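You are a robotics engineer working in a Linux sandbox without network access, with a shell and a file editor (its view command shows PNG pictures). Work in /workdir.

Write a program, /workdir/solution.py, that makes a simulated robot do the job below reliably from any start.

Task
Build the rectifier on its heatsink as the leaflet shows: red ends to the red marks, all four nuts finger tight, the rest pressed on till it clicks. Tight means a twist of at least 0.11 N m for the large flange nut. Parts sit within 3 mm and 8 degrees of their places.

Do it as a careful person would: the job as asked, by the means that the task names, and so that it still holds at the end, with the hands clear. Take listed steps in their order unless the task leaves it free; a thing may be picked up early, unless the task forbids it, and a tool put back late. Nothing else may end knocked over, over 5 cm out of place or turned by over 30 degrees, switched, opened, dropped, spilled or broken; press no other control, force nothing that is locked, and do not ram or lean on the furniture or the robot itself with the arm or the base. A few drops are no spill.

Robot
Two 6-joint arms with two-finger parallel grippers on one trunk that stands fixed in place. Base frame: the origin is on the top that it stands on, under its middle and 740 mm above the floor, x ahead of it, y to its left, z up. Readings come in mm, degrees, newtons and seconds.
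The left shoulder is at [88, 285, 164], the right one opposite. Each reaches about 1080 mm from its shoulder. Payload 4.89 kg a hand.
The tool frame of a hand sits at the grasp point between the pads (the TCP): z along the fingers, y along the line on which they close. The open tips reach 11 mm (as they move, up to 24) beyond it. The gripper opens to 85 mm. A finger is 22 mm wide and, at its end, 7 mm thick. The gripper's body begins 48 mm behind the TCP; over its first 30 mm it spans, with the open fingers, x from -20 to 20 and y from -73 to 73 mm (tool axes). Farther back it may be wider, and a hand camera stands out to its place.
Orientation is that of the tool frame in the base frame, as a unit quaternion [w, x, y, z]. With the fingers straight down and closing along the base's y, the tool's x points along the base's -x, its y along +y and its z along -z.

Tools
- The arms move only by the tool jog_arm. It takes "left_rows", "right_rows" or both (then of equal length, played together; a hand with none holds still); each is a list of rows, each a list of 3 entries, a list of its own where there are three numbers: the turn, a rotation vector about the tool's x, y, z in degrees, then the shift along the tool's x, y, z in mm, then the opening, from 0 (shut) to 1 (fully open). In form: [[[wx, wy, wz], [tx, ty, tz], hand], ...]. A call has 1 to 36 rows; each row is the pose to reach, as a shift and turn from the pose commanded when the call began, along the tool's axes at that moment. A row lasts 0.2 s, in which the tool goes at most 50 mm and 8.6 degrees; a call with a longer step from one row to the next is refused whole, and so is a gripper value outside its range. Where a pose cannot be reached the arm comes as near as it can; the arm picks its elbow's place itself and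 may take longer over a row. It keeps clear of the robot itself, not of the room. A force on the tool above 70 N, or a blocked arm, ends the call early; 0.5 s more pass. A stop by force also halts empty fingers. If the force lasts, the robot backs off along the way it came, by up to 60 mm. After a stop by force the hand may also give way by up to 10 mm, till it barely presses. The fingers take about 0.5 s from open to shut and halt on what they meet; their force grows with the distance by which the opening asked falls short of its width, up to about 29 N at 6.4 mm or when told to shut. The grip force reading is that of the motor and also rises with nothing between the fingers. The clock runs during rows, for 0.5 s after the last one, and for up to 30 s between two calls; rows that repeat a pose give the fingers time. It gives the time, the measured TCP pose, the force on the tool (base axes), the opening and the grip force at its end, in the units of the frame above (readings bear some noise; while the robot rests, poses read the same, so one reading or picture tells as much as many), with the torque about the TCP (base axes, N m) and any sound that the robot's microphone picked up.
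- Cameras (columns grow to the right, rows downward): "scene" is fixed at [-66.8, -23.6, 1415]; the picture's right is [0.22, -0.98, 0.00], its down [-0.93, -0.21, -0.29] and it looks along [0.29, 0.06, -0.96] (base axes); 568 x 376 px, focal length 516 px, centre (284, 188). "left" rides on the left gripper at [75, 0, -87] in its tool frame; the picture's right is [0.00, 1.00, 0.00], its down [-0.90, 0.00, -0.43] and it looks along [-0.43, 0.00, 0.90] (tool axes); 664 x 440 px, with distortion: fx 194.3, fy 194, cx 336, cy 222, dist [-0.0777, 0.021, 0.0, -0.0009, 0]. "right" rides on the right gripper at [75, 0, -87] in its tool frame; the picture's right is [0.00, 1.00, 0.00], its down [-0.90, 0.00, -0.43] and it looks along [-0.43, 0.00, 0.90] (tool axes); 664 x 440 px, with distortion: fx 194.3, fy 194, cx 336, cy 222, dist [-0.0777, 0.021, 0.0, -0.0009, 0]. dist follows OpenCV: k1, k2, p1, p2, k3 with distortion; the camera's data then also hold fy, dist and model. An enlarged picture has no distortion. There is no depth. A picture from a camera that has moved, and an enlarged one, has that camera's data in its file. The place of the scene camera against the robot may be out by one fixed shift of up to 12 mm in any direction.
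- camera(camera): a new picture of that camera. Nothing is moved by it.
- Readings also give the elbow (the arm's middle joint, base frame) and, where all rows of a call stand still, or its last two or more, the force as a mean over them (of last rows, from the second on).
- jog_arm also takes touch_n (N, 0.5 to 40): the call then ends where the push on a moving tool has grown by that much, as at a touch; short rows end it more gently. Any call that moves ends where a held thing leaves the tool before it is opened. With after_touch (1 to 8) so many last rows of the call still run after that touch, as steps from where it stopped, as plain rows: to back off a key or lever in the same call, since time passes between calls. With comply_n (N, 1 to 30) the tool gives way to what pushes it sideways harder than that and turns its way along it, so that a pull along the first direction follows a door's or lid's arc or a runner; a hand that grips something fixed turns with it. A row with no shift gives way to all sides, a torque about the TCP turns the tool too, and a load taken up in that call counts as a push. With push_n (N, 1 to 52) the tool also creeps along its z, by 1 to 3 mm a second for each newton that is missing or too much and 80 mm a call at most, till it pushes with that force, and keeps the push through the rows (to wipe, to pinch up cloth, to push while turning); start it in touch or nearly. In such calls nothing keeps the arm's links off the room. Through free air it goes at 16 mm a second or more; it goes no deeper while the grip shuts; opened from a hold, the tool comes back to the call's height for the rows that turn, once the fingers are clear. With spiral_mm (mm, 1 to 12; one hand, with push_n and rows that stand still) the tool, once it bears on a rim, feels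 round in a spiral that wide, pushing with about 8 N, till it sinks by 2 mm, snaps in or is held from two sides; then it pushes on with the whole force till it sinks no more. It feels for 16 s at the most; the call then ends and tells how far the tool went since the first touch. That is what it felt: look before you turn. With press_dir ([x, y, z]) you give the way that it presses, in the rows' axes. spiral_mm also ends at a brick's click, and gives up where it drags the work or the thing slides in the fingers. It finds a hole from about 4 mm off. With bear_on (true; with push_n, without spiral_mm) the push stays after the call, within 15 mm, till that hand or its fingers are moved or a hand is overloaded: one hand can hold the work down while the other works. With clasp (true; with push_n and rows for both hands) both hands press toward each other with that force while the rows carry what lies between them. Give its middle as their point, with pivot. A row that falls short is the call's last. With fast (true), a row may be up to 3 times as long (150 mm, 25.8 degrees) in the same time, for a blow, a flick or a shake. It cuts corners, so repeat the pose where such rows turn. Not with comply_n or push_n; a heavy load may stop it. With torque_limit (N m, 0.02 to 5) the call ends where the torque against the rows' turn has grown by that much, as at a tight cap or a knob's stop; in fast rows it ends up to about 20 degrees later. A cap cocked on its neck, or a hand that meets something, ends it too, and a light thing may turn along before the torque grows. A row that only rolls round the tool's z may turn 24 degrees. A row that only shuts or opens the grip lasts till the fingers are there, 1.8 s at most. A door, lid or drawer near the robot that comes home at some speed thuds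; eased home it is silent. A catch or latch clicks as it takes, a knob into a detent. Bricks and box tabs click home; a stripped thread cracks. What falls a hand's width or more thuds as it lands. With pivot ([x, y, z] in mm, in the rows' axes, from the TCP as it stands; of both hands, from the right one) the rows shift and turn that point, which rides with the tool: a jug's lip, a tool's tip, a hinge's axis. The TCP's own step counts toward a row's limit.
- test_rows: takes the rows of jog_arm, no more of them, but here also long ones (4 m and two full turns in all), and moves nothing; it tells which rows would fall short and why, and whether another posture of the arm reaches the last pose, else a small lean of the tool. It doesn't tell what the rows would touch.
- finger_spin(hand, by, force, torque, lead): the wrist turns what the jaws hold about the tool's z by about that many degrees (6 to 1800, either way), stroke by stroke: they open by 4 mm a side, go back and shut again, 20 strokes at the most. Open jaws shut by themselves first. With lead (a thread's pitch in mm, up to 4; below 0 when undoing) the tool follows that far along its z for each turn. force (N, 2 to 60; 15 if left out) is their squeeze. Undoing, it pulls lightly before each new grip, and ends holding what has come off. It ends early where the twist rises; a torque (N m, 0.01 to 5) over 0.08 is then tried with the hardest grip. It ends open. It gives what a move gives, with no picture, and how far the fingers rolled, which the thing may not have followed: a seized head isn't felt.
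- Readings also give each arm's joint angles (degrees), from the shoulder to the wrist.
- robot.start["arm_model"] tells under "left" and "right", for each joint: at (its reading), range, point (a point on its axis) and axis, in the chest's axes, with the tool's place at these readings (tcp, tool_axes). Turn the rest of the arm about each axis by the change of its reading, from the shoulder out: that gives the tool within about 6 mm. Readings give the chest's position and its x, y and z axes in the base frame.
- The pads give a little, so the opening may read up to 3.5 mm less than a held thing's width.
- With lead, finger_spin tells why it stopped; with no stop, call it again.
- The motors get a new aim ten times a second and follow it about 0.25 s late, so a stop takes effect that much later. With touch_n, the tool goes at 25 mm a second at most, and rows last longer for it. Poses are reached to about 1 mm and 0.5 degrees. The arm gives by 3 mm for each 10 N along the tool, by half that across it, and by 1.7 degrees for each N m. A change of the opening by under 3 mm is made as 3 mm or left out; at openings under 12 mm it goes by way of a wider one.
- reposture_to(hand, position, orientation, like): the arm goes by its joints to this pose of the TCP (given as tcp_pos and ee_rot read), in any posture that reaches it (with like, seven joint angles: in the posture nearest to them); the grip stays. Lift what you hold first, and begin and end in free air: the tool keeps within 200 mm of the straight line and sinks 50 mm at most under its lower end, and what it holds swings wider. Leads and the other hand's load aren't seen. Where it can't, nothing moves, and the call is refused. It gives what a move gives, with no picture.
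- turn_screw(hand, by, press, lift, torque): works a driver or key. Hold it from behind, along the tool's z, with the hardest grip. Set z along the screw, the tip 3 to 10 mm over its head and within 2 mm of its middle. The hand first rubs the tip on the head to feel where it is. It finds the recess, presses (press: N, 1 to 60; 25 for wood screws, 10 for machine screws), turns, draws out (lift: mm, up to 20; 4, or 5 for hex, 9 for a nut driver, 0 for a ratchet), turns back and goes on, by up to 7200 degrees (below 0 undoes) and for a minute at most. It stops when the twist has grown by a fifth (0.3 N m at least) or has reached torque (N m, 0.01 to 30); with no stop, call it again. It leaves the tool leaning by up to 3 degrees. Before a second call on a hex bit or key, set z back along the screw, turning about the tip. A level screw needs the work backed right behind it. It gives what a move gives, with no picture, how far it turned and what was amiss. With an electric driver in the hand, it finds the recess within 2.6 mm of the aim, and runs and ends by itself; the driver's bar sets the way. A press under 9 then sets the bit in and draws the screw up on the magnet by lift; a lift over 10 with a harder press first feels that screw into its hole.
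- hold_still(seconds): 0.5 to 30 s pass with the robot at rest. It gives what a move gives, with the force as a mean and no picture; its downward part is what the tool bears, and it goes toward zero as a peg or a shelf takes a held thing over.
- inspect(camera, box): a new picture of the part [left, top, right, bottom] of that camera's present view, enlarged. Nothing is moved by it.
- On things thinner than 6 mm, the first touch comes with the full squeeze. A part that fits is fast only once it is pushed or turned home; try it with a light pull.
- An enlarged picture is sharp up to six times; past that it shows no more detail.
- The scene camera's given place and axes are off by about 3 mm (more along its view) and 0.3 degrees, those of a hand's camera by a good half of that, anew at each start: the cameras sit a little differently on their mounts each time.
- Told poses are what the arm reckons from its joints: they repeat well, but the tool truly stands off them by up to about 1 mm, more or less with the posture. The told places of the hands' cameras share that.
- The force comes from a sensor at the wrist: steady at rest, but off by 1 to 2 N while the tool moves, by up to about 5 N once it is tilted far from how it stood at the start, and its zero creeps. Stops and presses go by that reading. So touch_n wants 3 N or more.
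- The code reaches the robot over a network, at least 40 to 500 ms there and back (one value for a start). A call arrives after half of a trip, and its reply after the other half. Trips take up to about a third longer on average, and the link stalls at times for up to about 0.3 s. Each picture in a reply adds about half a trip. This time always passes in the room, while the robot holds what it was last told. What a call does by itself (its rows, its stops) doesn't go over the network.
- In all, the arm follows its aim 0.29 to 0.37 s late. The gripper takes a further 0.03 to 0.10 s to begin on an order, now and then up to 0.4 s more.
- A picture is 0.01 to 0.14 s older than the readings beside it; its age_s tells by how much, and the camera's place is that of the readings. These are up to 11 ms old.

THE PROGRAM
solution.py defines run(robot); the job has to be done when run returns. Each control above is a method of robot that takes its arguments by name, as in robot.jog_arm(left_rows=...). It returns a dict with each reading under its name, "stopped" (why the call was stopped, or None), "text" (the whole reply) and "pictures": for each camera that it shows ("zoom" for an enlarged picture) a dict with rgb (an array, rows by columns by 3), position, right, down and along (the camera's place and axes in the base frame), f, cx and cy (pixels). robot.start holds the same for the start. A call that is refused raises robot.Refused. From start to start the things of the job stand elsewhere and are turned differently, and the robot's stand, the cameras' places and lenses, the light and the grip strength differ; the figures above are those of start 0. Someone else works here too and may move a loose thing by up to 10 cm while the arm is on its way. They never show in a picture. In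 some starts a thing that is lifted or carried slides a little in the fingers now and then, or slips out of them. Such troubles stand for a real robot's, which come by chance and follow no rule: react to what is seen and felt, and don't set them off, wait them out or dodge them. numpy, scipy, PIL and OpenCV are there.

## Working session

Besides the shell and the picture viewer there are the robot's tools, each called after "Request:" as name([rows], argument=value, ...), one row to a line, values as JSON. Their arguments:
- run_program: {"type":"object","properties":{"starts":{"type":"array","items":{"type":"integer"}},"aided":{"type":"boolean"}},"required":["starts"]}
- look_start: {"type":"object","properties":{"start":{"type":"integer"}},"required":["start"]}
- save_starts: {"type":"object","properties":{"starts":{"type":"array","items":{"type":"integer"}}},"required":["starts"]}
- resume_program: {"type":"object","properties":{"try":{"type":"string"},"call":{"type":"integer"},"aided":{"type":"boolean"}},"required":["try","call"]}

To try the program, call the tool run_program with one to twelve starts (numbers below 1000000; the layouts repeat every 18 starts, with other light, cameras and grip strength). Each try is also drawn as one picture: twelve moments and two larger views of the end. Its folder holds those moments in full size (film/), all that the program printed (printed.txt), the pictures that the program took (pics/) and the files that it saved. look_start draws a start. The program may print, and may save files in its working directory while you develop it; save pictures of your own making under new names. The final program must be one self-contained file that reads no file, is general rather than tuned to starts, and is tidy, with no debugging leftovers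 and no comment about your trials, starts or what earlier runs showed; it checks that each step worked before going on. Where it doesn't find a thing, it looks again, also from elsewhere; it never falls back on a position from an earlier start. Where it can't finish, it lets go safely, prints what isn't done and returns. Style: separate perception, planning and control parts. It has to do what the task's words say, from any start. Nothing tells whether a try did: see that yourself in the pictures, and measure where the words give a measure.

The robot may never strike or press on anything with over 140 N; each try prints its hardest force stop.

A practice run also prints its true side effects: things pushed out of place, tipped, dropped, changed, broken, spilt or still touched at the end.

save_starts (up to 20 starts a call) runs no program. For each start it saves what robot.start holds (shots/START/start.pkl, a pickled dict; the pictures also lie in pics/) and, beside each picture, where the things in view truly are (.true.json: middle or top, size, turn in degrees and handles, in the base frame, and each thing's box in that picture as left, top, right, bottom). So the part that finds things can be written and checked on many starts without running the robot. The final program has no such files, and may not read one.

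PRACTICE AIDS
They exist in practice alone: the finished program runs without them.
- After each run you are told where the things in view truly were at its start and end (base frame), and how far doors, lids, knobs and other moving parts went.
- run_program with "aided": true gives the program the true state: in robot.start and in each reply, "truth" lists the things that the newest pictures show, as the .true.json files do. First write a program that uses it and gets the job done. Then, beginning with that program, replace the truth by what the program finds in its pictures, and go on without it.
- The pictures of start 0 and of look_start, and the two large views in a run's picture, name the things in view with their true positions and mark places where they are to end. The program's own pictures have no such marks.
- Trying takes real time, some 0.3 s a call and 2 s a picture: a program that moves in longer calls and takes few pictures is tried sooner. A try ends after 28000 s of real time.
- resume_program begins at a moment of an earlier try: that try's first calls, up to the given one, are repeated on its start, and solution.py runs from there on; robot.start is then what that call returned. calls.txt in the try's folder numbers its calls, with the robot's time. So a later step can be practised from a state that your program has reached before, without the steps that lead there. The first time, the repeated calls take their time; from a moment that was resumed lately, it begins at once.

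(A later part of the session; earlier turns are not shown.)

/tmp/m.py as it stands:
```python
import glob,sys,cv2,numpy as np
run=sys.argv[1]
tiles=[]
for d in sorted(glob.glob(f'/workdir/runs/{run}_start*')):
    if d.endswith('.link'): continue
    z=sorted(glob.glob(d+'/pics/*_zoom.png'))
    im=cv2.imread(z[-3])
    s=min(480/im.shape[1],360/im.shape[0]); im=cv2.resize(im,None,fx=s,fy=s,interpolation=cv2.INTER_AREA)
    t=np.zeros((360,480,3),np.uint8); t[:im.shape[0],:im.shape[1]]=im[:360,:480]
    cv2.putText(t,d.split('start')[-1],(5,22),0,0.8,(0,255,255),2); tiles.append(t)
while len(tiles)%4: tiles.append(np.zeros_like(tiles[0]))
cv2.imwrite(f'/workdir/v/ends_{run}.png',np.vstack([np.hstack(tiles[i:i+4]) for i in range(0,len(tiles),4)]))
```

Request:
run_program(starts=[222,223,224,225,226,227,228,229,230,231,232,233])

```text
start 222: the program ran to its end; ended at 1056 s after 309 calls; force stops 0; side effects: none; picture: runs/048_start222/film.png
truly, at the start (base frame, mm): red sleeved link middle [486.0, 219.0, 21.0], turned 97.0 degrees; black sleeved link middle [400.0, 288.0, 21.0], turned -87.0 degrees; diode module middle [98.0, 221.0, 18.0], turned 53.0 degrees; large flange nut middle [285.0, -302.0, 6.0], turned 63.0 degrees; diode module middle [463.0, -77.0, 18.0], turned 163.0 degrees; large flange nut middle [484.0, -168.0, 6.0], turned -5.0 degrees; large flange nut middle [221.0, -127.0, 6.0], turned 44.0 degrees; terminal boot middle [486.0, -208.0, 14.0], turned -135.0 degrees; current sensor middle [186.0, -368.0, 9.0], turned 180.0 degrees; thermal switch middle [260.0, -255.0, 10.0], turned -107.0 degrees; snubber capacitor middle [412.0, -289.0, 13.0], turned 13.0 degrees; leaflet middle [619.0, -88.0, 133.0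], turned -90.0 degrees; amp meter middle [330.0, -650.0, 12.0], turned -96.0 degrees; vent grille middle [415.0, -700.0, 8.0], turned -87.0 degrees; link rest middle [410.0, 160.0, 7.0], turned -90.0 degrees; finned heatsink middle [315.0, -75.0, 33.0], turned -90.0 degrees
truly, at the end (base frame, mm): red sleeved link middle [295.0, -94.0, 93.0], turned -90.0 degrees; black sleeved link middle [335.0, -57.0, 93.0], turned 90.0 degrees; diode module middle [315.0, -111.0, 64.0], turned -90.0 degrees; large flange nut middle [295.0, -39.0, 81.0], turned 176.0 degrees; large flange nut middle [295.0, -111.0, 81.0], turned 125.0 degrees; diode module middle [315.0, -39.0, 64.0], turned -91.0 degrees; large flange nut middle [335.0, -40.0, 81.0], turned -146.0 degrees; large flange nut middle [335.0, -111.0, 81.0], turned -86.0 degrees; terminal boot middle [295.0, -161.0, 104.0], turned -91.0 degrees; current sensor middle [335.0, 10.0, 99.0], turned -90.0 degrees; thermal switch middle [350.0, -153.0, 56.0], turned -77.0 degrees; snubber capacitor middle [279.0, 3.0, 59.0], turned 90.0 degrees
first diode module: done
second diode module: done
snubber capacitor: done
thermal switch: done
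red link: done
black link: done
nut 1: done
nut 2: done
nut 3: done
nut 4: done
terminal boot: done
current sensor: done

start 223: the program ran to its end; ended at 1249 s after 392 calls; force stops 0; side effects: none; picture: runs/048_start223/film.png
truly, at the start (base frame, mm): red sleeved link middle [52.0, 139.0, 21.0], turned 97.0 degrees; black sleeved link middle [313.0, 421.0, 21.0], turned -65.0 degrees; diode module middle [357.0, 148.0, 18.0], turned -126.0 degrees; diode module middle [198.0, 422.0, 18.0], turned 159.0 degrees; large flange nut middle [202.0, 203.0, 6.0], turned -170.0 degrees; terminal boot middle [202.0, -168.0, 14.0], turned -94.0 degrees; current sensor middle [368.0, -11.0, 9.0], turned -6.0 degrees; snubber capacitor middle [255.0, -186.0, 13.0], turned -59.0 degrees; leaflet middle [529.0, 25.0, 133.0], turned -90.0 degrees; link rest middle [263.0, 289.0, 7.0], turned -77.0 degrees
truly, at the end (base frame, mm): red sleeved link middle [195.0, 7.0, 93.0], turned -90.0 degrees; black sleeved link middle [234.0, 42.0, 93.0], turned 90.0 degrees; diode module middle [215.0, -11.0, 64.0], turned -90.0 degrees; diode module middle [215.0, 61.0, 64.0], turned -90.0 degrees; large flange nut middle [235.0, 61.0, 81.0], turned -49.0 degrees; terminal boot middle [195.0, -60.0, 104.0], turned -90.0 degrees; current sensor middle [234.0, 109.0, 99.0], turned -90.0 degrees; snubber capacitor middle [179.0, 103.0, 59.0], turned 90.0 degrees
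first diode module: done
second diode module: done
snubber capacitor: done
thermal switch: the part has left the fingers
thermal switch: done
red link: done
black link: done
nut 1: done
nut 2: done
nut 3: done
nut 4: done
terminal boot: done
current sensor: done

start 224: the program ran to its end; ended at 1040 s after 341 calls; force stops 0; side effects: none; picture: runs/048_start224/film.png
truly, at the start (base frame, mm): red sleeved link middle [244.0, 656.0, 21.0], turned -38.0 degrees; black sleeved link middle [496.0, 630.0, 21.0], turned 1.0 degrees; diode module middle [446.0, 298.0, 18.0], turned 78.0 degrees; large flange nut middle [270.0, 517.0, 6.0], turned -16.0 degrees; large flange nut middle [117.0, 100.0, 6.0], turned 70.0 degrees; diode module middle [442.0, 431.0, 18.0], turned -167.0 degrees; large flange nut middle [275.0, 11.0, 6.0], turned 25.0 degrees; large flange nut middle [300.0, 114.0, 6.0], turned -128.0 degrees; terminal boot middle [411.0, 182.0, 14.0], turned -178.0 degrees; current sensor middle [126.0, 303.0, 9.0], turned -126.0 degrees; thermal switch middle [324.0, -32.0, 10.0], turned 83.0 degrees; snubber capacitor middle [438.0, 117.0, 13.0], turned -165.0 degrees; link rest middle [410.0, 560.0, 7.0], turned -90.0 degrees; leaflet middle [617.0, 304.0, 133.0], turned -89.0 degrees; finned heatsink middle [315.0, 325.0, 33.0], turned -90.0 degrees
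truly, at the end (base frame, mm): red sleeved link middle [295.0, 308.0, 93.0], turned -90.0 degrees; black sleeved link middle [334.0, 344.0, 93.0], turned 90.0 degrees; diode module middle [315.0, 361.0, 64.0], turned -90.0 degrees; large flange nut middle [335.0, 290.0, 81.0], turned 32.0 degrees; diode module middle [315.0, 289.0, 64.0], turned -90.0 degrees; large flange nut middle [335.0, 361.0, 81.0], turned -176.0 degrees; large flange nut middle [295.0, 289.0, 81.0], turned 0.0 degrees; terminal boot middle [295.0, 241.0, 104.0], turned 90.0 degrees; current sensor middle [334.0, 411.0, 99.0], turned 90.0 degrees; thermal switch middle [350.0, 247.0, 56.0], turned 55.0 degrees; snubber capacitor middle [279.0, 403.0, 59.0], turned -91.0 degrees
first diode module: done
second diode module: done
snubber capacitor: done
thermal switch: done
red link: done
black link: done
nut 1: done
nut 2: done
nut 3: done
nut 4: done
terminal boot: done
current sensor: done

start 225: the program ran to its end; ended at 1102 s after 365 calls; force stops 0; side effects: none; picture: runs/048_start225/film.png
truly, at the start (base frame, mm): red sleeved link middle [240.0, 461.0, 30.0], turned 4.0 degrees; black sleeved link middle [454.0, 605.0, 21.0], turned -175.0 degrees; diode module middle [312.0, 630.0, 18.0], turned 74.0 degrees; large flange nut middle [393.0, 358.0, 6.0], turned -109.0 degrees; diode module middle [123.0, 535.0, 18.0], turned 90.0 degrees; large flange nut middle [202.0, -65.0, 6.0], turned 23.0 degrees; terminal boot middle [399.0, 280.0, 14.0], turned 64.0 degrees; current sensor middle [98.0, 282.0, 9.0], turned -95.0 degrees; thermal switch middle [183.0, 111.0, 10.0], turned -168.0 degrees; snubber capacitor middle [252.0, 81.0, 13.0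], turned 177.0 degrees; leaflet middle [576.0, 343.0, 133.0], turned -91.0 degrees; finned heatsink middle [265.0, 275.0, 33.0], turned -90.0 degrees
truly, at the end (base frame, mm): red sleeved link middle [245.0, 256.0, 93.0], turned -90.0 degrees; black sleeved link middle [285.0, 293.0, 93.0], turned 90.0 degrees; diode module middle [265.0, 239.0, 64.0], turned -90.0 degrees; large flange nut middle [285.0, 239.0, 81.0], turned 31.0 degrees; large flange nut middle [245.0, 239.0, 81.0], turned -177.0 degrees; diode module middle [265.0, 311.0, 64.0], turned -90.0 degrees; large flange nut middle [245.0, 311.0, 81.0], turned 127.0 degrees; large flange nut middle [285.0, 311.0, 81.0], turned -143.0 degrees; terminal boot middle [246.0, 189.0, 104.0], turned 90.0 degrees; current sensor middle [285.0, 360.0, 99.0], turned -90.0 degrees; thermal switch middle [300.0, 197.0, 56.0], turned -135.0 degrees; snubber capacitor middle [229.0, 353.0, 59.0], turned -90.0 degrees
first diode module: the part has left the fingers
first diode module: done
second diode module: done
snubber capacitor: done
thermal switch: done
red link: done
black link: done
nut 1: done
nut 2: done
nut 3: done
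nut 4: done
terminal boot: done
current sensor: done

start 226: the program ran to its end; ended at 1018 s after 329 calls; force stops 0; side effects: none; picture: runs/048_start226/film.png
truly, at the start (base frame, mm): red sleeved link middle [178.0, 293.0, 21.0], turned 0.0 degrees; black sleeved link middle [421.0, 340.0, 21.0], turned 167.0 degrees; diode module middle [414.0, 164.0, 18.0], turned -88.0 degrees; large flange nut middle [312.0, -156.0, 6.0], turned -114.0 degrees; large flange nut middle [172.0, -118.0, 6.0], turned 30.0 degrees; diode module middle [390.0, 432.0, 18.0], turned -88.0 degrees; large flange nut middle [449.0, -107.0, 6.0], turned 113.0 degrees; large flange nut middle [491.0, -331.0, 6.0], turned -115.0 degrees; terminal boot middle [217.0, -244.0, 14.0], turned -100.0 degrees; current sensor middle [332.0, -286.0, 9.0], turned 151.0 degrees; thermal switch middle [402.0, -152.0, 10.0], turned -97.0 degrees; snubber capacitor middle [454.0, -231.0, 13.0], turned 106.0 degrees; leaflet middle [613.0, 31.0, 133.0], turned -92.0 degrees; finned heatsink middle [315.0, 25.0, 33.0], turned -90.0 degrees
truly, at the end (base frame, mm): red sleeved link middle [295.0, 6.0, 93.0], turned -90.0 degrees; black sleeved link middle [335.0, 42.0, 93.0], turned 90.0 degrees; diode module middle [315.0, -11.0, 64.0], turned -90.0 degrees; large flange nut middle [335.0, 61.0, 81.0], turned 36.0 degrees; large flange nut middle [295.0, -11.0, 81.0], turned -174.0 degrees; diode module middle [315.0, 61.0, 64.0], turned -90.0 degrees; large flange nut middle [335.0, -11.0, 81.0], turned -87.0 degrees; large flange nut middle [295.0, 60.0, 81.0], turned 66.0 degrees; terminal boot middle [295.0, -61.0, 104.0], turned -90.0 degrees; current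 sensor middle [335.0, 109.0, 99.0], turned 90.0 degrees; thermal switch middle [350.0, -53.0, 56.0], turned -37.0 degrees; snubber capacitor middle [279.0, 103.0, 59.0], turned 90.0 degrees
first diode module: the part has left the fingers
first diode module: the diode module has moved
first diode module: done
second diode module: done
snubber capacitor: done
thermal switch: done
red link: done
black link: done
nut 1: done
nut 2: done
nut 3: done
nut 4: done
terminal boot: done
current sensor: done

start 227: the program ran to its end; ended at 926 s after 304 calls; force stops 0; side effects: none; picture: runs/048_start227/film.png
truly, at the start (base frame, mm): red sleeved link middle [262.0, 223.0, 21.0], turned 165.0 degrees; black sleeved link middle [520.0, 236.0, 21.0], turned 124.0 degrees; diode module middle [157.0, -105.0, 18.0], turned -49.0 degrees; large flange nut middle [374.0, -232.0, 6.0], turned 84.0 degrees; large flange nut middle [425.0, -92.0, 6.0], turned 115.0 degrees; diode module middle [228.0, 107.0, 18.0], turned 60.0 degrees; large flange nut middle [431.0, -247.0, 6.0], turned -36.0 degrees; large flange nut middle [206.0, -313.0, 6.0], turned -4.0 degrees; terminal boot middle [268.0, -335.0, 14.0], turned 177.0 degrees; current sensor middle [432.0, -3.0, 9.0], turned -82.0 degrees; thermal switch middle [391.0, -281.0, 10.0], turned -163.0 degrees; snubber capacitor middle [477.0, -220.0, 13.0], turned 165.0 degrees; leaflet middle [629.0, -75.0, 133.0], turned -90.0 degrees; link rest middle [410.0, 160.0, 7.0], turned -90.0 degrees; finned heatsink middle [315.0, -75.0, 33.0], turned -90.0 degrees
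truly, at the end (base frame, mm): red sleeved link middle [295.0, -93.0, 93.0], turned -89.0 degrees; black sleeved link middle [335.0, -56.0, 93.0], turned 90.0 degrees; diode module middle [315.0, -111.0, 64.0], turned -89.0 degrees; large flange nut middle [295.0, -39.0, 81.0], turned -141.0 degrees; large flange nut middle [295.0, -111.0, 81.0], turned -81.0 degrees; diode module middle [315.0, -39.0, 64.0], turned -90.0 degrees; large flange nut middle [335.0, -39.0, 81.0], turned 126.0 degrees; large flange nut middle [335.0, -110.0, 81.0], turned 157.0 degrees; terminal boot middle [295.0, -160.0, 104.0], turned 90.0 degrees; current sensor middle [335.0, 11.0, 99.0], turned 89.0 degrees; thermal switch middle [350.0, -152.0, 56.0], turned -134.0 degrees; snubber capacitor middle [279.0, 3.0, 59.0], turned -90.0 degrees
first diode module: done
second diode module: the diode module has moved
second diode module: done
snubber capacitor: done
thermal switch: done
red link: done
black link: done
nut 1: done
nut 2: done
nut 3: done
nut 4: done
terminal boot: done
current sensor: done

start 228: the program ran to its end; ended at 1024 s after 346 calls; force stops 0; side effects: none; picture: runs/048_start228/film.png
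truly, at the start (base frame, mm): red sleeved link middle [470.0, 91.0, 28.0], turned 107.0 degrees; black sleeved link middle [232.0, 358.0, 29.0], turned -2.0 degrees; diode module middle [415.0, 492.0, 18.0], turned 11.0 degrees; large flange nut middle [333.0, -51.0, 6.0], turned 174.0 degrees; diode module middle [126.0, 122.0, 18.0], turned 29.0 degrees; large flange nut middle [373.0, -113.0, 6.0], turned 55.0 degrees; large flange nut middle [196.0, 125.0, 6.0], turned -87.0 degrees; terminal boot middle [237.0, -133.0, 14.0], turned -156.0 degrees; current sensor middle [162.0, -78.0, 9.0], turned -72.0 degrees; thermal switch middle [382.0, -16.0, 10.0], turned 38.0 degrees; snubber capacitor middle [180.0, 36.0, 13.0], turned 51.0 degrees; leaflet middle [622.0, 106.0, 133.0], turned -90.0 degrees; finned heatsink middle [315.0, 125.0, 33.0], turned -90.0 degrees; link rest middle [333.0, 316.0, 7.0], turned -87.0 degrees; amp meter middle [330.0, -450.0, 12.0], turned -96.0 degrees; vent grille middle [415.0, -500.0, 8.0], turned -87.0 degrees
truly, at the end (base frame, mm): red sleeved link middle [294.0, 107.0, 93.0], turned -90.0 degrees; black sleeved link middle [335.0, 144.0, 93.0], turned 90.0 degrees; diode module middle [315.0, 89.0, 64.0], turned -90.0 degrees; large flange nut middle [335.0, 161.0, 81.0], turned -51.0 degrees; large flange nut middle [335.0, 90.0, 81.0], turned 36.0 degrees; diode module middle [315.0, 161.0, 64.0], turned -90.0 degrees; large flange nut middle [295.0, 89.0, 81.0], turned 156.0 degrees; large flange nut middle [295.0, 162.0, 81.0], turned 78.0 degrees; terminal boot middle [294.0, 40.0, 104.0], turned -90.0 degrees; current sensor middle [335.0, 210.0, 99.0], turned -89.0 degrees; thermal switch middle [350.0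, 47.0, 56.0], turned 98.0 degrees; snubber capacitor middle [279.0, 203.0, 59.0], turned 90.0 degrees
first diode module: done
second diode module: done
snubber capacitor: done
thermal switch: done
red link: done
black link: done
nut 1: done
nut 2: done
nut 3: done
nut 4: done
terminal boot: done
current sensor: done

start 229: the program ran to its end; ended at 967 s after 321 calls; force stops 0; side effects: none; picture: runs/048_start229/film.png
truly, at the start (base frame, mm): red sleeved link middle [334.0, 334.0, 21.0], turned -17.0 degrees; black sleeved link middle [448.0, 23.0, 21.0], turned -86.0 degrees; diode module middle [155.0, 139.0, 18.0], turned -58.0 degrees; large flange nut middle [242.0, -364.0, 6.0], turned -98.0 degrees; large flange nut middle [27.0, -224.0, 6.0], turned -169.0 degrees; diode module middle [97.0, -118.0, 18.0], turned -35.0 degrees; large flange nut middle [400.0, 9.0, 6.0], turned 9.0 degrees; large flange nut middle [439.0, -215.0, 6.0], turned 118.0 degrees; terminal boot middle [275.0, -201.0, 14.0], turned -137.0 degrees; current sensor middle [411.0, -302.0, 9.0], turned 90.0 degrees; thermal switch middle [434.0, -135.0, 10.0], turned -130.0 degrees; snubber capacitor middle [367.0, -173.0, 13.0], turned -3.0 degrees; leaflet middle [579.0, -25.0, 133.0], turned -90.0 degrees; link rest middle [360.0, 210.0, 7.0], turned -90.0 degrees; finned heatsink middle [265.0, -25.0, 33.0], turned -90.0 degrees
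truly, at the end (base frame, mm): red sleeved link middle [245.0, -44.0, 93.0], turned -90.0 degrees; black sleeved link middle [284.0, -7.0, 93.0], turned 90.0 degrees; diode module middle [265.0, -61.0, 64.0], turned -90.0 degrees; large flange nut middle [285.0, -62.0, 81.0], turned 68.0 degrees; large flange nut middle [245.0, 10.0, 81.0], turned -25.0 degrees; diode module middle [265.0, 11.0, 64.0], turned -90.0 degrees; large flange nut middle [245.0, -61.0, 81.0], turned 157.0 degrees; large flange nut middle [285.0, 11.0, 81.0], turned -55.0 degrees; terminal boot middle [245.0, -111.0, 104.0], turned -90.0 degrees; current sensor middle [284.0, 60.0, 99.0], turned 90.0 degrees; thermal switch middle [300.0, -103.0, 56.0], turned -127.0 degrees; snubber capacitor middle [229.0, 53.0, 59.0], turned 90.0 degrees
first diode module: done
second diode module: done
snubber capacitor: done
thermal switch: done
red link: done
black link: done
nut 1: the large flange nut has moved
nut 1: done
nut 2: done
nut 3: done
nut 4: done
terminal boot: done
current sensor: done

start 230: the program ran to its end; ended at 964 s after 301 calls; force stops 0; side effects: none; picture: runs/048_start230/film.png
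truly, at the start (base frame, mm): red sleeved link middle [236.0, 241.0, 21.0], turned 175.0 degrees; black sleeved link middle [454.0, 276.0, 21.0], turned -152.0 degrees; diode module middle [152.0, -205.0, 18.0], turned 158.0 degrees; large flange nut middle [434.0, -143.0, 6.0], turned 1.0 degrees; large flange nut middle [462.0, -257.0, 6.0], turned 58.0 degrees; diode module middle [197.0, 74.0, 18.0], turned 3.0 degrees; large flange nut middle [185.0, -89.0, 6.0], turned 50.0 degrees; large flange nut middle [524.0, -361.0, 6.0], turned -60.0 degrees; terminal boot middle [336.0, -314.0, 14.0], turned 59.0 degrees; current sensor middle [183.0, -22.0, 9.0], turned 90.0 degrees; thermal switch middle [343.0, -276.0, 10.0], turned 16.0 degrees; snubber capacitor middle [408.0, -227.0, 13.0], turned 49.0 degrees; leaflet middle [601.0, -87.0, 133.0], turned -90.0 degrees; link rest middle [410.0, 160.0, 7.0], turned -90.0 degrees; finned heatsink middle [315.0, -75.0, 33.0], turned -90.0 degrees
truly, at the end (base frame, mm): red sleeved link middle [295.0, -94.0, 93.0], turned -90.0 degrees; black sleeved link middle [335.0, -58.0, 93.0], turned 90.0 degrees; diode module middle [315.0, -39.0, 64.0], turned -90.0 degrees; large flange nut middle [295.0, -39.0, 81.0], turned -174.0 degrees; large flange nut middle [295.0, -111.0, 81.0], turned -114.0 degrees; diode module middle [315.0, -111.0, 64.0], turned -90.0 degrees; large flange nut middle [335.0, -40.0, 81.0], turned 172.0 degrees; large flange nut middle [335.0, -111.0, 81.0], turned 66.0 degrees; terminal boot middle [294.0, -160.0, 104.0], turned 89.0 degrees; current sensor middle [335.0, 9.0, 99.0], turned 90.0 degrees; thermal switch middle [350.0, -153.0, 56.0], turned 45.0 degrees; snubber capacitor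 middle [279.0, 3.0, 59.0], turned -90.0 degrees
first diode module: done
second diode module: done
snubber capacitor: done
thermal switch: done
red link: done
black link: done
nut 1: done
nut 2: done
nut 3: done
nut 4: done
terminal boot: done
current sensor: done

start 231: the program ran to its end; ended at 1054 s after 322 calls; force stops 0; side effects: none; picture: runs/048_start231/film.png
truly, at the start (base frame, mm): red sleeved link middle [408.0, 175.0, 21.0], turned -131.0 degrees; black sleeved link middle [429.0, 412.0, 21.0], turned -97.0 degrees; diode module middle [127.0, 274.0, 18.0], turned 128.0 degrees; large flange nut middle [349.0, -179.0, 6.0], turned 116.0 degrees; large flange nut middle [238.0, 20.0, 6.0], turned 53.0 degrees; diode module middle [206.0, 375.0, 18.0], turned 110.0 degrees; terminal boot middle [341.0, -45.0, 14.0], turned -26.0 degrees; current sensor middle [93.0, -86.0, 9.0], turned 180.0 degrees; thermal switch middle [393.0, -41.0, 10.0], turned 120.0 degrees; snubber capacitor middle [117.0, 147.0, 13.0], turned -72.0 degrees; leaflet middle [579.0, 175.0, 133.0], turned -90.0 degrees; link rest middle [359.0, 360.0, 7.0], turned -85.0 degrees; finned heatsink middle [265.0, 175.0, 33.0], turned -90.0 degrees; vent grille middle [365.0, -450.0, 8.0], turned -87.0 degrees; amp meter middle [280.0, -400.0, 12.0], turned -96.0 degrees
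truly, at the end (base frame, mm): red sleeved link middle [245.0, 157.0, 93.0], turned -90.0 degrees; black sleeved link middle [285.0, 192.0, 93.0], turned 90.0 degrees; diode module middle [265.0, 139.0, 64.0], turned -90.0 degrees; large flange nut middle [245.0, 138.0, 81.0], turned -148.0 degrees; large flange nut middle [285.0, 211.0, 81.0], turned 154.0 degrees; diode module middle [265.0, 211.0, 64.0], turned -90.0 degrees; large flange nut middle [245.0, 210.0, 81.0], turned -176.0 degrees; terminal boot middle [246.0, 90.0, 104.0], turned -90.0 degrees; current sensor middle [285.0, 259.0, 99.0], turned 91.0 degrees; thermal switch middle [300.0, 97.0, 56.0], turned 121.0 degrees
first diode module: done
second diode module: done
snubber capacitor: done
thermal switch: done
red link: done
black link: done
nut 1: done
nut 2: done
nut 3: done
nut 4: done
terminal boot: done
current sensor: done

start 232: the program ran to its end; ended at 1167 s after 430 calls; force stops 0; side effects: none; picture: runs/048_start232/film.png
truly, at the start (base frame, mm): red sleeved link middle [296.0, 297.0, 41.0], turned -55.0 degrees; black sleeved link middle [510.0, 441.0, 21.0], turned -93.0 degrees; diode module middle [439.0, 156.0, 18.0], turned 10.0 degrees; large flange nut middle [379.0, -193.0, 6.0], turned 44.0 degrees; large flange nut middle [208.0, -186.0, 6.0], turned -105.0 degrees; diode module middle [188.0, 356.0, 18.0], turned 172.0 degrees; large flange nut middle [176.0, -28.0, 6.0], turned 25.0 degrees; large flange nut middle [177.0, -260.0, 6.0], turned -165.0 degrees; terminal boot middle [104.0, 59.0, 14.0], turned 163.0 degrees; current sensor middle [289.0, -68.0, 9.0], turned -122.0 degrees; thermal switch middle [470.0, -144.0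, 10.0], turned -68.0 degrees; snubber capacitor middle [444.0, 60.0, 13.0], turned -134.0 degrees; leaflet middle [620.0, 137.0, 133.0], turned -93.0 degrees; finned heatsink middle [315.0, 125.0, 33.0], turned -90.0 degrees; link rest middle [291.0, 335.0, 7.0], turned -91.0 degrees
truly, at the end (base frame, mm): red sleeved link middle [295.0, 106.0, 93.0], turned -90.0 degrees; black sleeved link middle [335.0, 143.0, 93.0], turned 90.0 degrees; diode module middle [315.0, 89.0, 64.0], turned -90.0 degrees; large flange nut middle [295.0, 161.0, 81.0], turned 95.0 degrees; diode module middle [315.0, 161.0, 64.0], turned -90.0 degrees; large flange nut middle [335.0, 161.0, 81.0], turned -146.0 degrees; terminal boot middle [295.0, 40.0, 104.0], turned -90.0 degrees; current sensor middle [335.0, 210.0, 99.0], turned -90.0 degrees; snubber capacitor middle [279.0, 203.0, 59.0], turned -90.0 degrees
first diode module: done
second diode module: done
snubber capacitor: the part has left the fingers
snubber capacitor: done
thermal switch: the part has left the fingers
thermal switch: done
red link: done
black link: done
nut 1: done
nut 2: done
nut 3: done
nut 4: done
terminal boot: done
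current sensor: done

start 233: the program ran to its end; ended at 932 s after 316 calls; force stops 0; side effects: none; picture: runs/048_start233/film.png
truly, at the start (base frame, mm): red sleeved link middle [332.0, 278.0, 35.0], turned -94.0 degrees; black sleeved link middle [366.0, 433.0, 21.0], turned -17.0 degrees; diode module middle [233.0, 247.0, 18.0], turned -75.0 degrees; diode module middle [223.0, 409.0, 18.0], turned -28.0 degrees; large flange nut middle [324.0, -303.0, 6.0], turned -82.0 degrees; large flange nut middle [315.0, -106.0, 6.0], turned 176.0 degrees; terminal boot middle [158.0, -232.0, 14.0], turned 130.0 degrees; current sensor middle [357.0, -163.0, 9.0], turned 37.0 degrees; thermal switch middle [412.0, 111.0, 10.0], turned -106.0 degrees; snubber capacitor middle [156.0, -148.0, 13.0], turned -27.0 degrees; leaflet middle [560.0, 133.0, 133.0], turned -85.0 degrees; link rest middle [359.0, 274.0, 7.0], turned -94.0 degrees; vent grille middle [365.0, -550.0, 8.0], turned -87.0 degrees; finned heatsink middle [265.0, 75.0, 33.0], turned -90.0 degrees
truly, at the end (base frame, mm): red sleeved link middle [245.0, 57.0, 93.0], turned -90.0 degrees; black sleeved link middle [285.0, 93.0, 93.0], turned 90.0 degrees; diode module middle [265.0, 39.0, 64.0], turned -90.0 degrees; diode module middle [265.0, 111.0, 64.0], turned -90.0 degrees; large flange nut middle [245.0, 39.0, 81.0], turned -84.0 degrees; terminal boot middle [246.0, -10.0, 104.0], turned 90.0 degrees; current sensor middle [286.0, 160.0, 99.0], turned 89.0 degrees; thermal switch middle [300.0, -3.0, 56.0], turned -105.0 degrees; snubber capacitor middle [229.0, 153.0, 59.0], turned 90.0 degrees
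first diode module: done
second diode module: the part has left the fingers
second diode module: done
snubber capacitor: done
thermal switch: done
red link: done
black link: done
nut 1: done
nut 2: done
nut 3: done
nut 4: done
terminal boot: done
current sensor: done
```

```bash
cd /workdir; cmp solution.py /tmp/solution_048.py && echo same; python3 /tmp/m.py 048; cat > /tmp/m5.py <<'EOF'
import glob,cv2,numpy as np
tiles=[]
for s in (223,224,231,232,233):
    z=sorted(glob.glob(f'/workdir/runs/048_start{s}/pics/*_zoom.png'))
    for k in (-10,-9,-3,-1):
        im=cv2.resize(cv2.imread(z[k]),(480,318),interpolation=cv2.INTER_AREA)
        cv2.putText(im,f'{s} {k}',(5,22),0,0.8,(0,255,255),2); tiles.append(im)
cv2.imwrite('/workdir/v/seq.png',np.vstack([np.hstack(tiles[i:i+4]) for i in range(0,len(tiles),4)]))
EOF
python3 /tmp/m5.py
```

```text
same
```

View /workdir/v/seq.png

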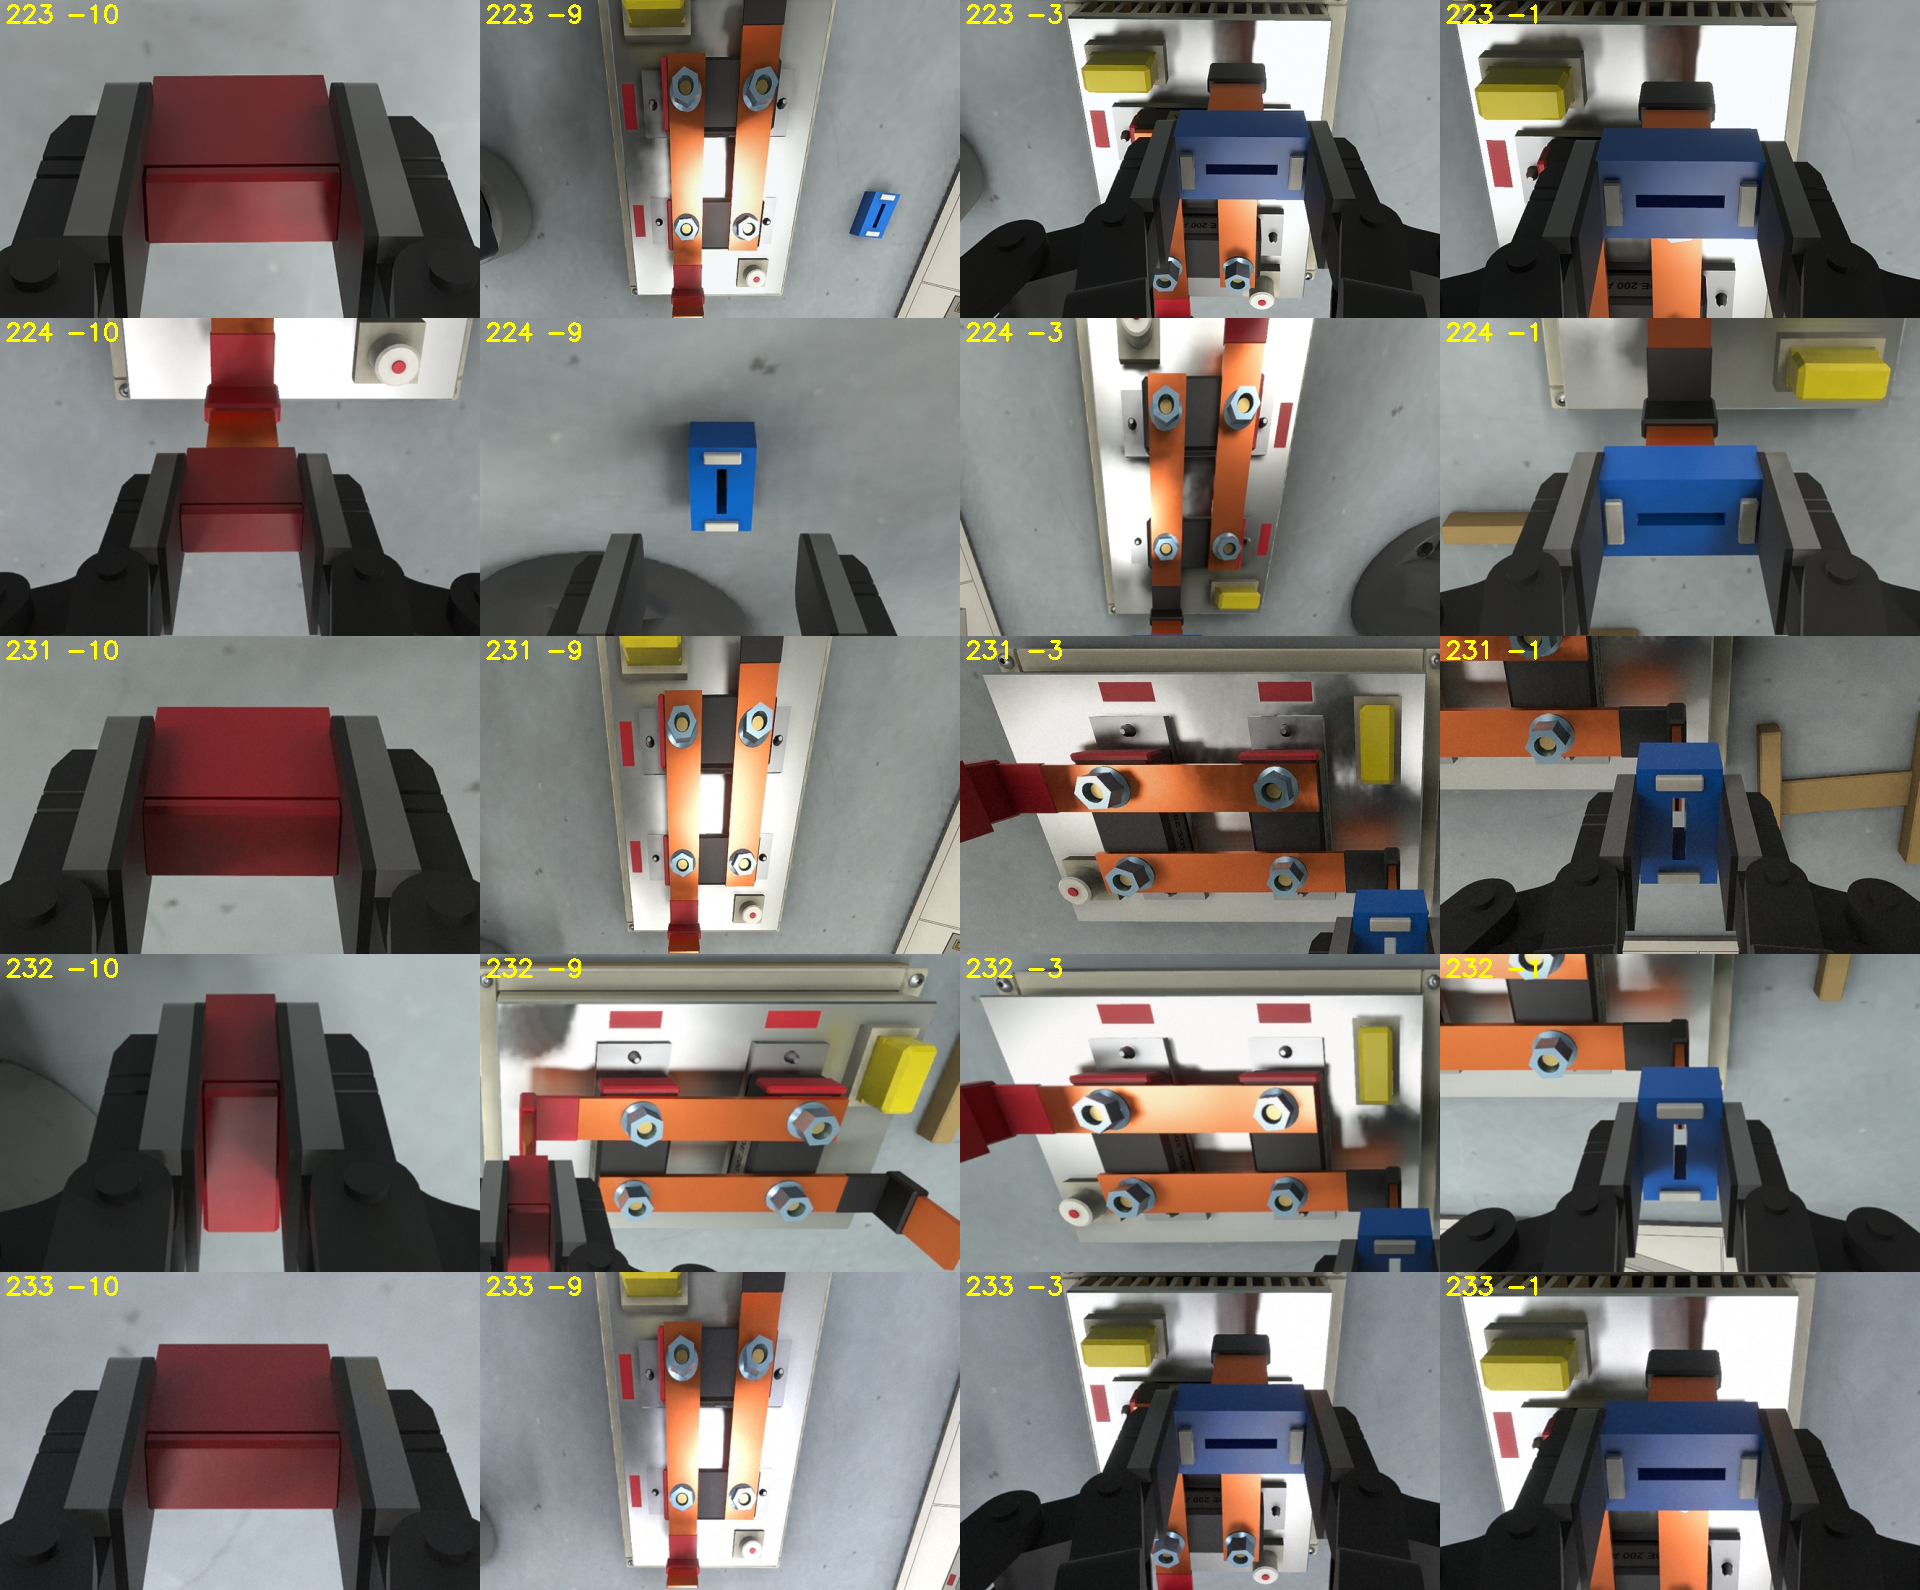

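Request:
run_program(starts=[234,235,236,237,238,239])

```text
start 234: the program ran to its end; ended at 1149 s after 410 calls; force stops 0; side effects: none; picture: runs/049_start234/film.png
truly, at the start (base frame, mm): red sleeved link middle [389.0, 455.0, 32.0], turned 129.0 degrees; black sleeved link middle [451.0, 250.0, 21.0], turned 94.0 degrees; diode module middle [186.0, 390.0, 18.0], turned -138.0 degrees; large flange nut middle [376.0, -82.0, 6.0], turned 52.0 degrees; large flange nut middle [113.0, 136.0, 6.0], turned 118.0 degrees; diode module middle [154.0, 227.0, 18.0], turned 63.0 degrees; large flange nut middle [409.0, -212.0, 6.0], turned 65.0 degrees; large flange nut middle [422.0, 71.0, 6.0], turned 23.0 degrees; terminal boot middle [243.0, -121.0, 14.0], turned -146.0 degrees; current sensor middle [211.0, -71.0, 9.0], turned 59.0 degrees; thermal switch middle [364.0, -161.0, 10.0], turned 39.0 degrees; snubber capacitor middle [121.0, -246.0, 13.0], turned -53.0 degrees; leaflet middle [623.0, 157.0, 133.0], turned -91.0 degrees; link rest middle [442.0, 376.0, 7.0], turned -101.0 degrees; finned heatsink middle [315.0, 125.0, 33.0], turned -90.0 degrees
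truly, at the end (base frame, mm): red sleeved link middle [295.0, 106.0, 93.0], turned -90.0 degrees; black sleeved link middle [335.0, 144.0, 93.0], turned 90.0 degrees; diode module middle [315.0, 161.0, 64.0], turned -90.0 degrees; large flange nut middle [335.0, 161.0, 81.0], turned -115.0 degrees; large flange nut middle [335.0, 89.0, 81.0], turned -55.0 degrees; diode module middle [315.0, 89.0, 64.0], turned -90.0 degrees; large flange nut middle [295.0, 161.0, 81.0], turned -114.0 degrees; large flange nut middle [295.0, 89.0, 81.0], turned 125.0 degrees; terminal boot middle [295.0, 40.0, 104.0], turned -90.0 degrees; current sensor middle [335.0, 211.0, 99.0], turned -91.0 degrees; thermal switch middle [350.0, 47.0, 56.0], turned 88.0 degrees; snubber capacitor middle [279.0, 203.0, 59.0], turned -90.0 degrees
first diode module: done
second diode module: the spot for the part is not free
second diode module: done
snubber capacitor: the snubber capacitor has slid in the fingers
snubber capacitor: done
thermal switch: done
red link: done
black link: the part has left the fingers
black link: done
nut 1: done
nut 2: done
nut 3: done
nut 4: done
terminal boot: done
current sensor: the part has left the fingers
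current sensor: done

start 235: the program ran to its end; ended at 920 s after 299 calls; force stops 0; side effects: none; picture: runs/049_start235/film.png
truly, at the start (base frame, mm): red sleeved link middle [450.0, 380.0, 21.0], turned -165.0 degrees; black sleeved link middle [460.0, 41.0, 21.0], turned -52.0 degrees; diode module middle [164.0, -39.0, 18.0], turned 166.0 degrees; large flange nut middle [316.0, -302.0, 6.0], turned 135.0 degrees; large flange nut middle [383.0, -271.0, 6.0], turned 64.0 degrees; diode module middle [273.0, 334.0, 18.0], turned -24.0 degrees; large flange nut middle [308.0, 171.0, 6.0], turned 85.0 degrees; large flange nut middle [476.0, -224.0, 6.0], turned 20.0 degrees; terminal boot middle [357.0, -179.0, 14.0], turned -108.0 degrees; current sensor middle [159.0, -273.0, 9.0], turned -101.0 degrees; thermal switch middle [264.0, -257.0, 10.0], turned -146.0 degrees; snubber capacitor middle [217.0, -295.0, 13.0], turned -173.0 degrees; leaflet middle [629.0, 3.0, 133.0], turned -90.0 degrees; link rest middle [410.0, 260.0, 7.0], turned -90.0 degrees; finned heatsink middle [315.0, 25.0, 33.0], turned -90.0 degrees
truly, at the end (base frame, mm): red sleeved link middle [295.0, 6.0, 93.0], turned -90.0 degrees; black sleeved link middle [335.0, 42.0, 93.0], turned 90.0 degrees; diode module middle [315.0, 61.0, 64.0], turned -90.0 degrees; large flange nut middle [295.0, 61.0, 81.0], turned -85.0 degrees; large flange nut middle [335.0, 60.0, 81.0], turned -114.0 degrees; diode module middle [315.0, -11.0, 64.0], turned -90.0 degrees; large flange nut middle [335.0, -11.0, 81.0], turned 125.0 degrees; large flange nut middle [295.0, -12.0, 81.0], turned -176.0 degrees; terminal boot middle [295.0, -60.0, 104.0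], turned -90.0 degrees; current sensor middle [334.0, 109.0, 99.0], turned -90.0 degrees; thermal switch middle [350.0, -53.0, 56.0], turned -58.0 degrees; snubber capacitor middle [279.0, 102.0, 59.0], turned 91.0 degrees
first diode module: done
second diode module: done
snubber capacitor: done
thermal switch: done
red link: done
black link: done
nut 1: done
nut 2: done
nut 3: done
nut 4: done
terminal boot: done
current sensor: done

start 236: the program ran to its end; ended at 959 s after 301 calls; force stops 0; side effects: none; picture: runs/049_start236/film.png
truly, at the start (base frame, mm): red sleeved link middle [226.0, 363.0, 21.0], turned -14.0 degrees; black sleeved link middle [489.0, 233.0, 21.0], turned -98.0 degrees; diode module middle [125.0, 74.0, 18.0], turned 143.0 degrees; large flange nut middle [214.0, -189.0, 6.0], turned 172.0 degrees; large flange nut middle [316.0, 195.0, 6.0], turned 67.0 degrees; diode module middle [280.0, 285.0, 18.0], turned -90.0 degrees; large flange nut middle [265.0, -117.0, 6.0], turned 43.0 degrees; terminal boot middle [421.0, -164.0, 14.0], turned 169.0 degrees; thermal switch middle [492.0, -69.0, 10.0], turned 3.0 degrees; snubber capacitor middle [466.0, -16.0, 13.0], turned -128.0 degrees; leaflet middle [629.0, 25.0, 133.0], turned -90.0 degrees; link rest middle [410.0, 260.0, 7.0], turned -90.0 degrees; finned heatsink middle [315.0, 25.0, 33.0], turned -90.0 degrees; vent grille middle [415.0, -600.0, 8.0], turned -87.0 degrees; amp meter middle [330.0, -550.0, 12.0], turned -96.0 degrees; large knob middle [330.0, -635.0, 9.0], turned -65.0 degrees
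truly, at the end (base frame, mm): red sleeved link middle [295.0, 7.0, 93.0], turned -90.0 degrees; black sleeved link middle [334.0, 43.0, 93.0], turned 90.0 degrees; diode module middle [315.0, 61.0, 64.0], turned -90.0 degrees; large flange nut middle [335.0, 61.0, 81.0], turned -116.0 degrees; diode module middle [315.0, -11.0, 64.0], turned -90.0 degrees; large flange nut middle [295.0, 61.0, 81.0], turned -86.0 degrees; terminal boot middle [295.0, -60.0, 104.0], turned -90.0 degrees; current sensor middle [334.0, 110.0, 99.0], turned 91.0 degrees; thermal switch middle [350.0, -53.0, 56.0], turned 75.0 degrees; snubber capacitor middle [279.0, 103.0, 59.0], turned 90.0 degrees
first diode module: done
second diode module: done
snubber capacitor: done
thermal switch: done
red link: done
black link: done
nut 1: done
nut 2: done
nut 3: done
nut 4: done
terminal boot: done
current sensor: done

start 237: the program ran to its end; ended at 1006 s after 311 calls; force stops 0; side effects: none; picture: runs/049_start237/film.png
truly, at the start (base frame, mm): red sleeved link middle [155.0, 137.0, 21.0], turned -1.0 degrees; black sleeved link middle [449.0, 289.0, 21.0], turned -167.0 degrees; diode module middle [113.0, 36.0, 18.0], turned 6.0 degrees; large flange nut middle [288.0, -310.0, 6.0], turned -113.0 degrees; large flange nut middle [497.0, -157.0, 6.0], turned -21.0 degrees; diode module middle [111.0, 236.0, 18.0], turned -175.0 degrees; large flange nut middle [359.0, -245.0, 6.0], turned 110.0 degrees; large flange nut middle [477.0, -80.0, 6.0], turned 178.0 degrees; terminal boot middle [390.0, -291.0, 14.0], turned -167.0 degrees; current sensor middle [435.0, -127.0, 9.0], turned 74.0 degrees; thermal switch middle [431.0, -185.0, 10.0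], turned -158.0 degrees; snubber capacitor middle [197.0, -105.0, 13.0], turned -57.0 degrees; leaflet middle [629.0, -75.0, 133.0], turned -90.0 degrees; link rest middle [410.0, 160.0, 7.0], turned -90.0 degrees; amp meter middle [330.0, -650.0, 12.0], turned -96.0 degrees; vent grille middle [415.0, -700.0, 8.0], turned -87.0 degrees
truly, at the end (base frame, mm): red sleeved link middle [295.0, -93.0, 93.0], turned -90.0 degrees; black sleeved link middle [335.0, -57.0, 93.0], turned 90.0 degrees; diode module middle [315.0, -39.0, 64.0], turned -90.0 degrees; large flange nut middle [295.0, -39.0, 81.0], turned 154.0 degrees; diode module middle [315.0, -111.0, 64.0], turned -91.0 degrees; large flange nut middle [295.0, -111.0, 81.0], turned -87.0 degrees; large flange nut middle [335.0, -39.0, 81.0], turned -25.0 degrees; terminal boot middle [295.0, -160.0, 104.0], turned 90.0 degrees; current sensor middle [336.0, 10.0, 99.0], turned 90.0 degrees; thermal switch middle [350.0, -153.0, 56.0], turned -155.0 degrees; snubber capacitor middle [279.0, 3.0, 59.0], turned -90.0 degrees
first diode module: done
second diode module: done
snubber capacitor: done
thermal switch: done
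red link: done
black link: done
nut 1: done
nut 2: done
nut 3: done
nut 4: done
terminal boot: done
current sensor: done

start 238: the program ran to its end; ended at 1025 s after 361 calls; force stops 0; side effects: none; picture: runs/049_start238/film.png
truly, at the start (base frame, mm): red sleeved link middle [267.0, 536.0, 21.0], turned -7.0 degrees; black sleeved link middle [456.0, 261.0, 21.0], turned 71.0 degrees; diode module middle [188.0, 409.0, 18.0], turned -130.0 degrees; large flange nut middle [254.0, 27.0, 6.0], turned -47.0 degrees; large flange nut middle [416.0, 68.0, 6.0], turned -144.0 degrees; diode module middle [145.0, 187.0, 18.0], turned 89.0 degrees; large flange nut middle [418.0, 351.0, 6.0], turned 178.0 degrees; large flange nut middle [343.0, 39.0, 6.0], turned -23.0 degrees; terminal boot middle [407.0, 2.0, 14.0], turned 162.0 degrees; current sensor middle [209.0, -109.0, 9.0], turned -125.0 degrees; thermal switch middle [462.0, 92.0, 10.0], turned -50.0 degrees; snubber capacitor middle [170.0, 89.0, 13.0], turned -20.0 degrees; leaflet middle [629.0, 225.0, 133.0], turned -90.0 degrees; link rest middle [410.0, 460.0, 7.0], turned -90.0 degrees; finned heatsink middle [315.0, 225.0, 33.0], turned -90.0 degrees
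truly, at the end (base frame, mm): red sleeved link middle [295.0, 206.0, 93.0], turned -90.0 degrees; black sleeved link middle [335.0, 243.0, 93.0], turned 90.0 degrees; diode module middle [315.0, 261.0, 64.0], turned -90.0 degrees; large flange nut middle [335.0, 261.0, 81.0], turned 157.0 degrees; large flange nut middle [295.0, 261.0, 81.0], turned 8.0 degrees; diode module middle [315.0, 189.0, 64.0], turned -90.0 degrees; large flange nut middle [295.0, 189.0, 81.0], turned -85.0 degrees; large flange nut middle [335.0, 189.0, 81.0], turned 127.0 degrees; terminal boot middle [295.0, 140.0, 104.0], turned 90.0 degrees; current sensor middle [335.0, 310.0, 99.0], turned -90.0 degrees; thermal switch middle [350.0, 147.0, 56.0], turned -47.0 degrees; snubber capacitor middle [279.0, 303.0, 59.0], turned -90.0 degrees
first diode module: the part has left the fingers
first diode module: done
second diode module: the spot for the part is not free
second diode module: done
snubber capacitor: done
thermal switch: done
red link: done
black link: done
nut 1: done
nut 2: done
nut 3: done
nut 4: done
terminal boot: done
current sensor: the part has left the fingers
current sensor: done

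start 239: the program ran to its end; ended at 1044 s after 336 calls; force stops 0; side effects: none; picture: runs/049_start239/film.png
truly, at the start (base frame, mm): red sleeved link middle [150.0, 120.0, 21.0], turned -88.0 degrees; black sleeved link middle [439.0, 288.0, 11.0], turned 8.0 degrees; diode module middle [229.0, 417.0, 18.0], turned 25.0 degrees; large flange nut middle [481.0, -37.0, 6.0], turned 81.0 degrees; diode module middle [178.0, 282.0, 18.0], turned 18.0 degrees; large flange nut middle [483.0, 128.0, 6.0], turned -61.0 degrees; terminal boot middle [278.0, -99.0, 14.0], turned 88.0 degrees; current sensor middle [376.0, -51.0, 9.0], turned 31.0 degrees; thermal switch middle [278.0, -262.0, 10.0], turned -71.0 degrees; snubber capacitor middle [141.0, -63.0, 13.0], turned 171.0 degrees; leaflet middle [629.0, 125.0, 133.0], turned -90.0 degrees; link rest middle [417.0, 380.0, 7.0], turned -103.0 degrees; finned heatsink middle [315.0, 125.0, 33.0], turned -90.0 degrees
truly, at the end (base frame, mm): red sleeved link middle [295.0, 107.0, 93.0], turned -90.0 degrees; black sleeved link middle [335.0, 142.0, 93.0], turned 90.0 degrees; diode module middle [315.0, 161.0, 64.0], turned -90.0 degrees; large flange nut middle [335.0, 161.0, 81.0], turned -113.0 degrees; diode module middle [315.0, 89.0, 64.0], turned -90.0 degrees; large flange nut middle [295.0, 89.0, 81.0], turned 59.0 degrees; terminal boot middle [295.0, 40.0, 104.0], turned 90.0 degrees; current sensor middle [335.0, 209.0, 99.0], turned 90.0 degrees; thermal switch middle [350.0, 47.0, 56.0], turned -42.0 degrees; snubber capacitor middle [279.0, 203.0, 59.0], turned 90.0 degrees
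first diode module: done
second diode module: done
snubber capacitor: done
thermal switch: done
red link: done
black link: done
nut 1: done
nut 2: done
nut 3: done
nut 4: done
terminal boot: done
current sensor: done
```

```bash
cd /workdir; cmp solution.py /tmp/solution_048.py && echo same; cat > /tmp/m5.py <<'EOF'
import glob,cv2,numpy as np
tiles=[]
for s in (236,237,239):
    z=sorted(glob.glob(f'/workdir/runs/049_start{s}/pics/*_zoom.png'))
    for k in (-12,-9,-3):
        im=cv2.resize(cv2.imread(z[k]),(480,318),interpolation=cv2.INTER_AREA)
        cv2.putText(im,f'{s} {k}',(5,22),0,0.8,(0,255,255),2); tiles.append(im)
    f=sorted(glob.glob(f'/workdir/runs/049_start{s}/film/*.png'))[-1]
    tiles.append(cv2.resize(cv2.imread(f),(480,318),interpolation=cv2.INTER_AREA))
cv2.imwrite('/workdir/v/seq.png',np.vstack([np.hstack(tiles[i:i+4]) for i in range(0,len(tiles),4)]))
EOF
python3 /tmp/m5.py; for d in runs/048_start??? runs/049_start???; do grep -v ": done" $d/printed.txt | sed "s|^|${d#*start} |"; done
```

```text
same
223 thermal switch: the part has left the fingers
225 first diode module: the part has left the fingers
226 first diode module: the part has left the fingers
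226 first diode module: the diode module has moved
227 second diode module: the diode module has moved
229 nut 1: the large flange nut has moved
232 snubber capacitor: the part has left the fingers
232 thermal switch: the part has left the fingers
233 second diode module: the part has left the fingers
234 second diode module: the spot for the part is not free
234 snubber capacitor: the snubber capacitor has slid in the fingers
234 black link: the part has left the fingers
234 current sensor: the part has left the fingers
238 first diode module: the part has left the fingers
238 second diode module: the spot for the part is not free
238 current sensor: the part has left the fingers
```

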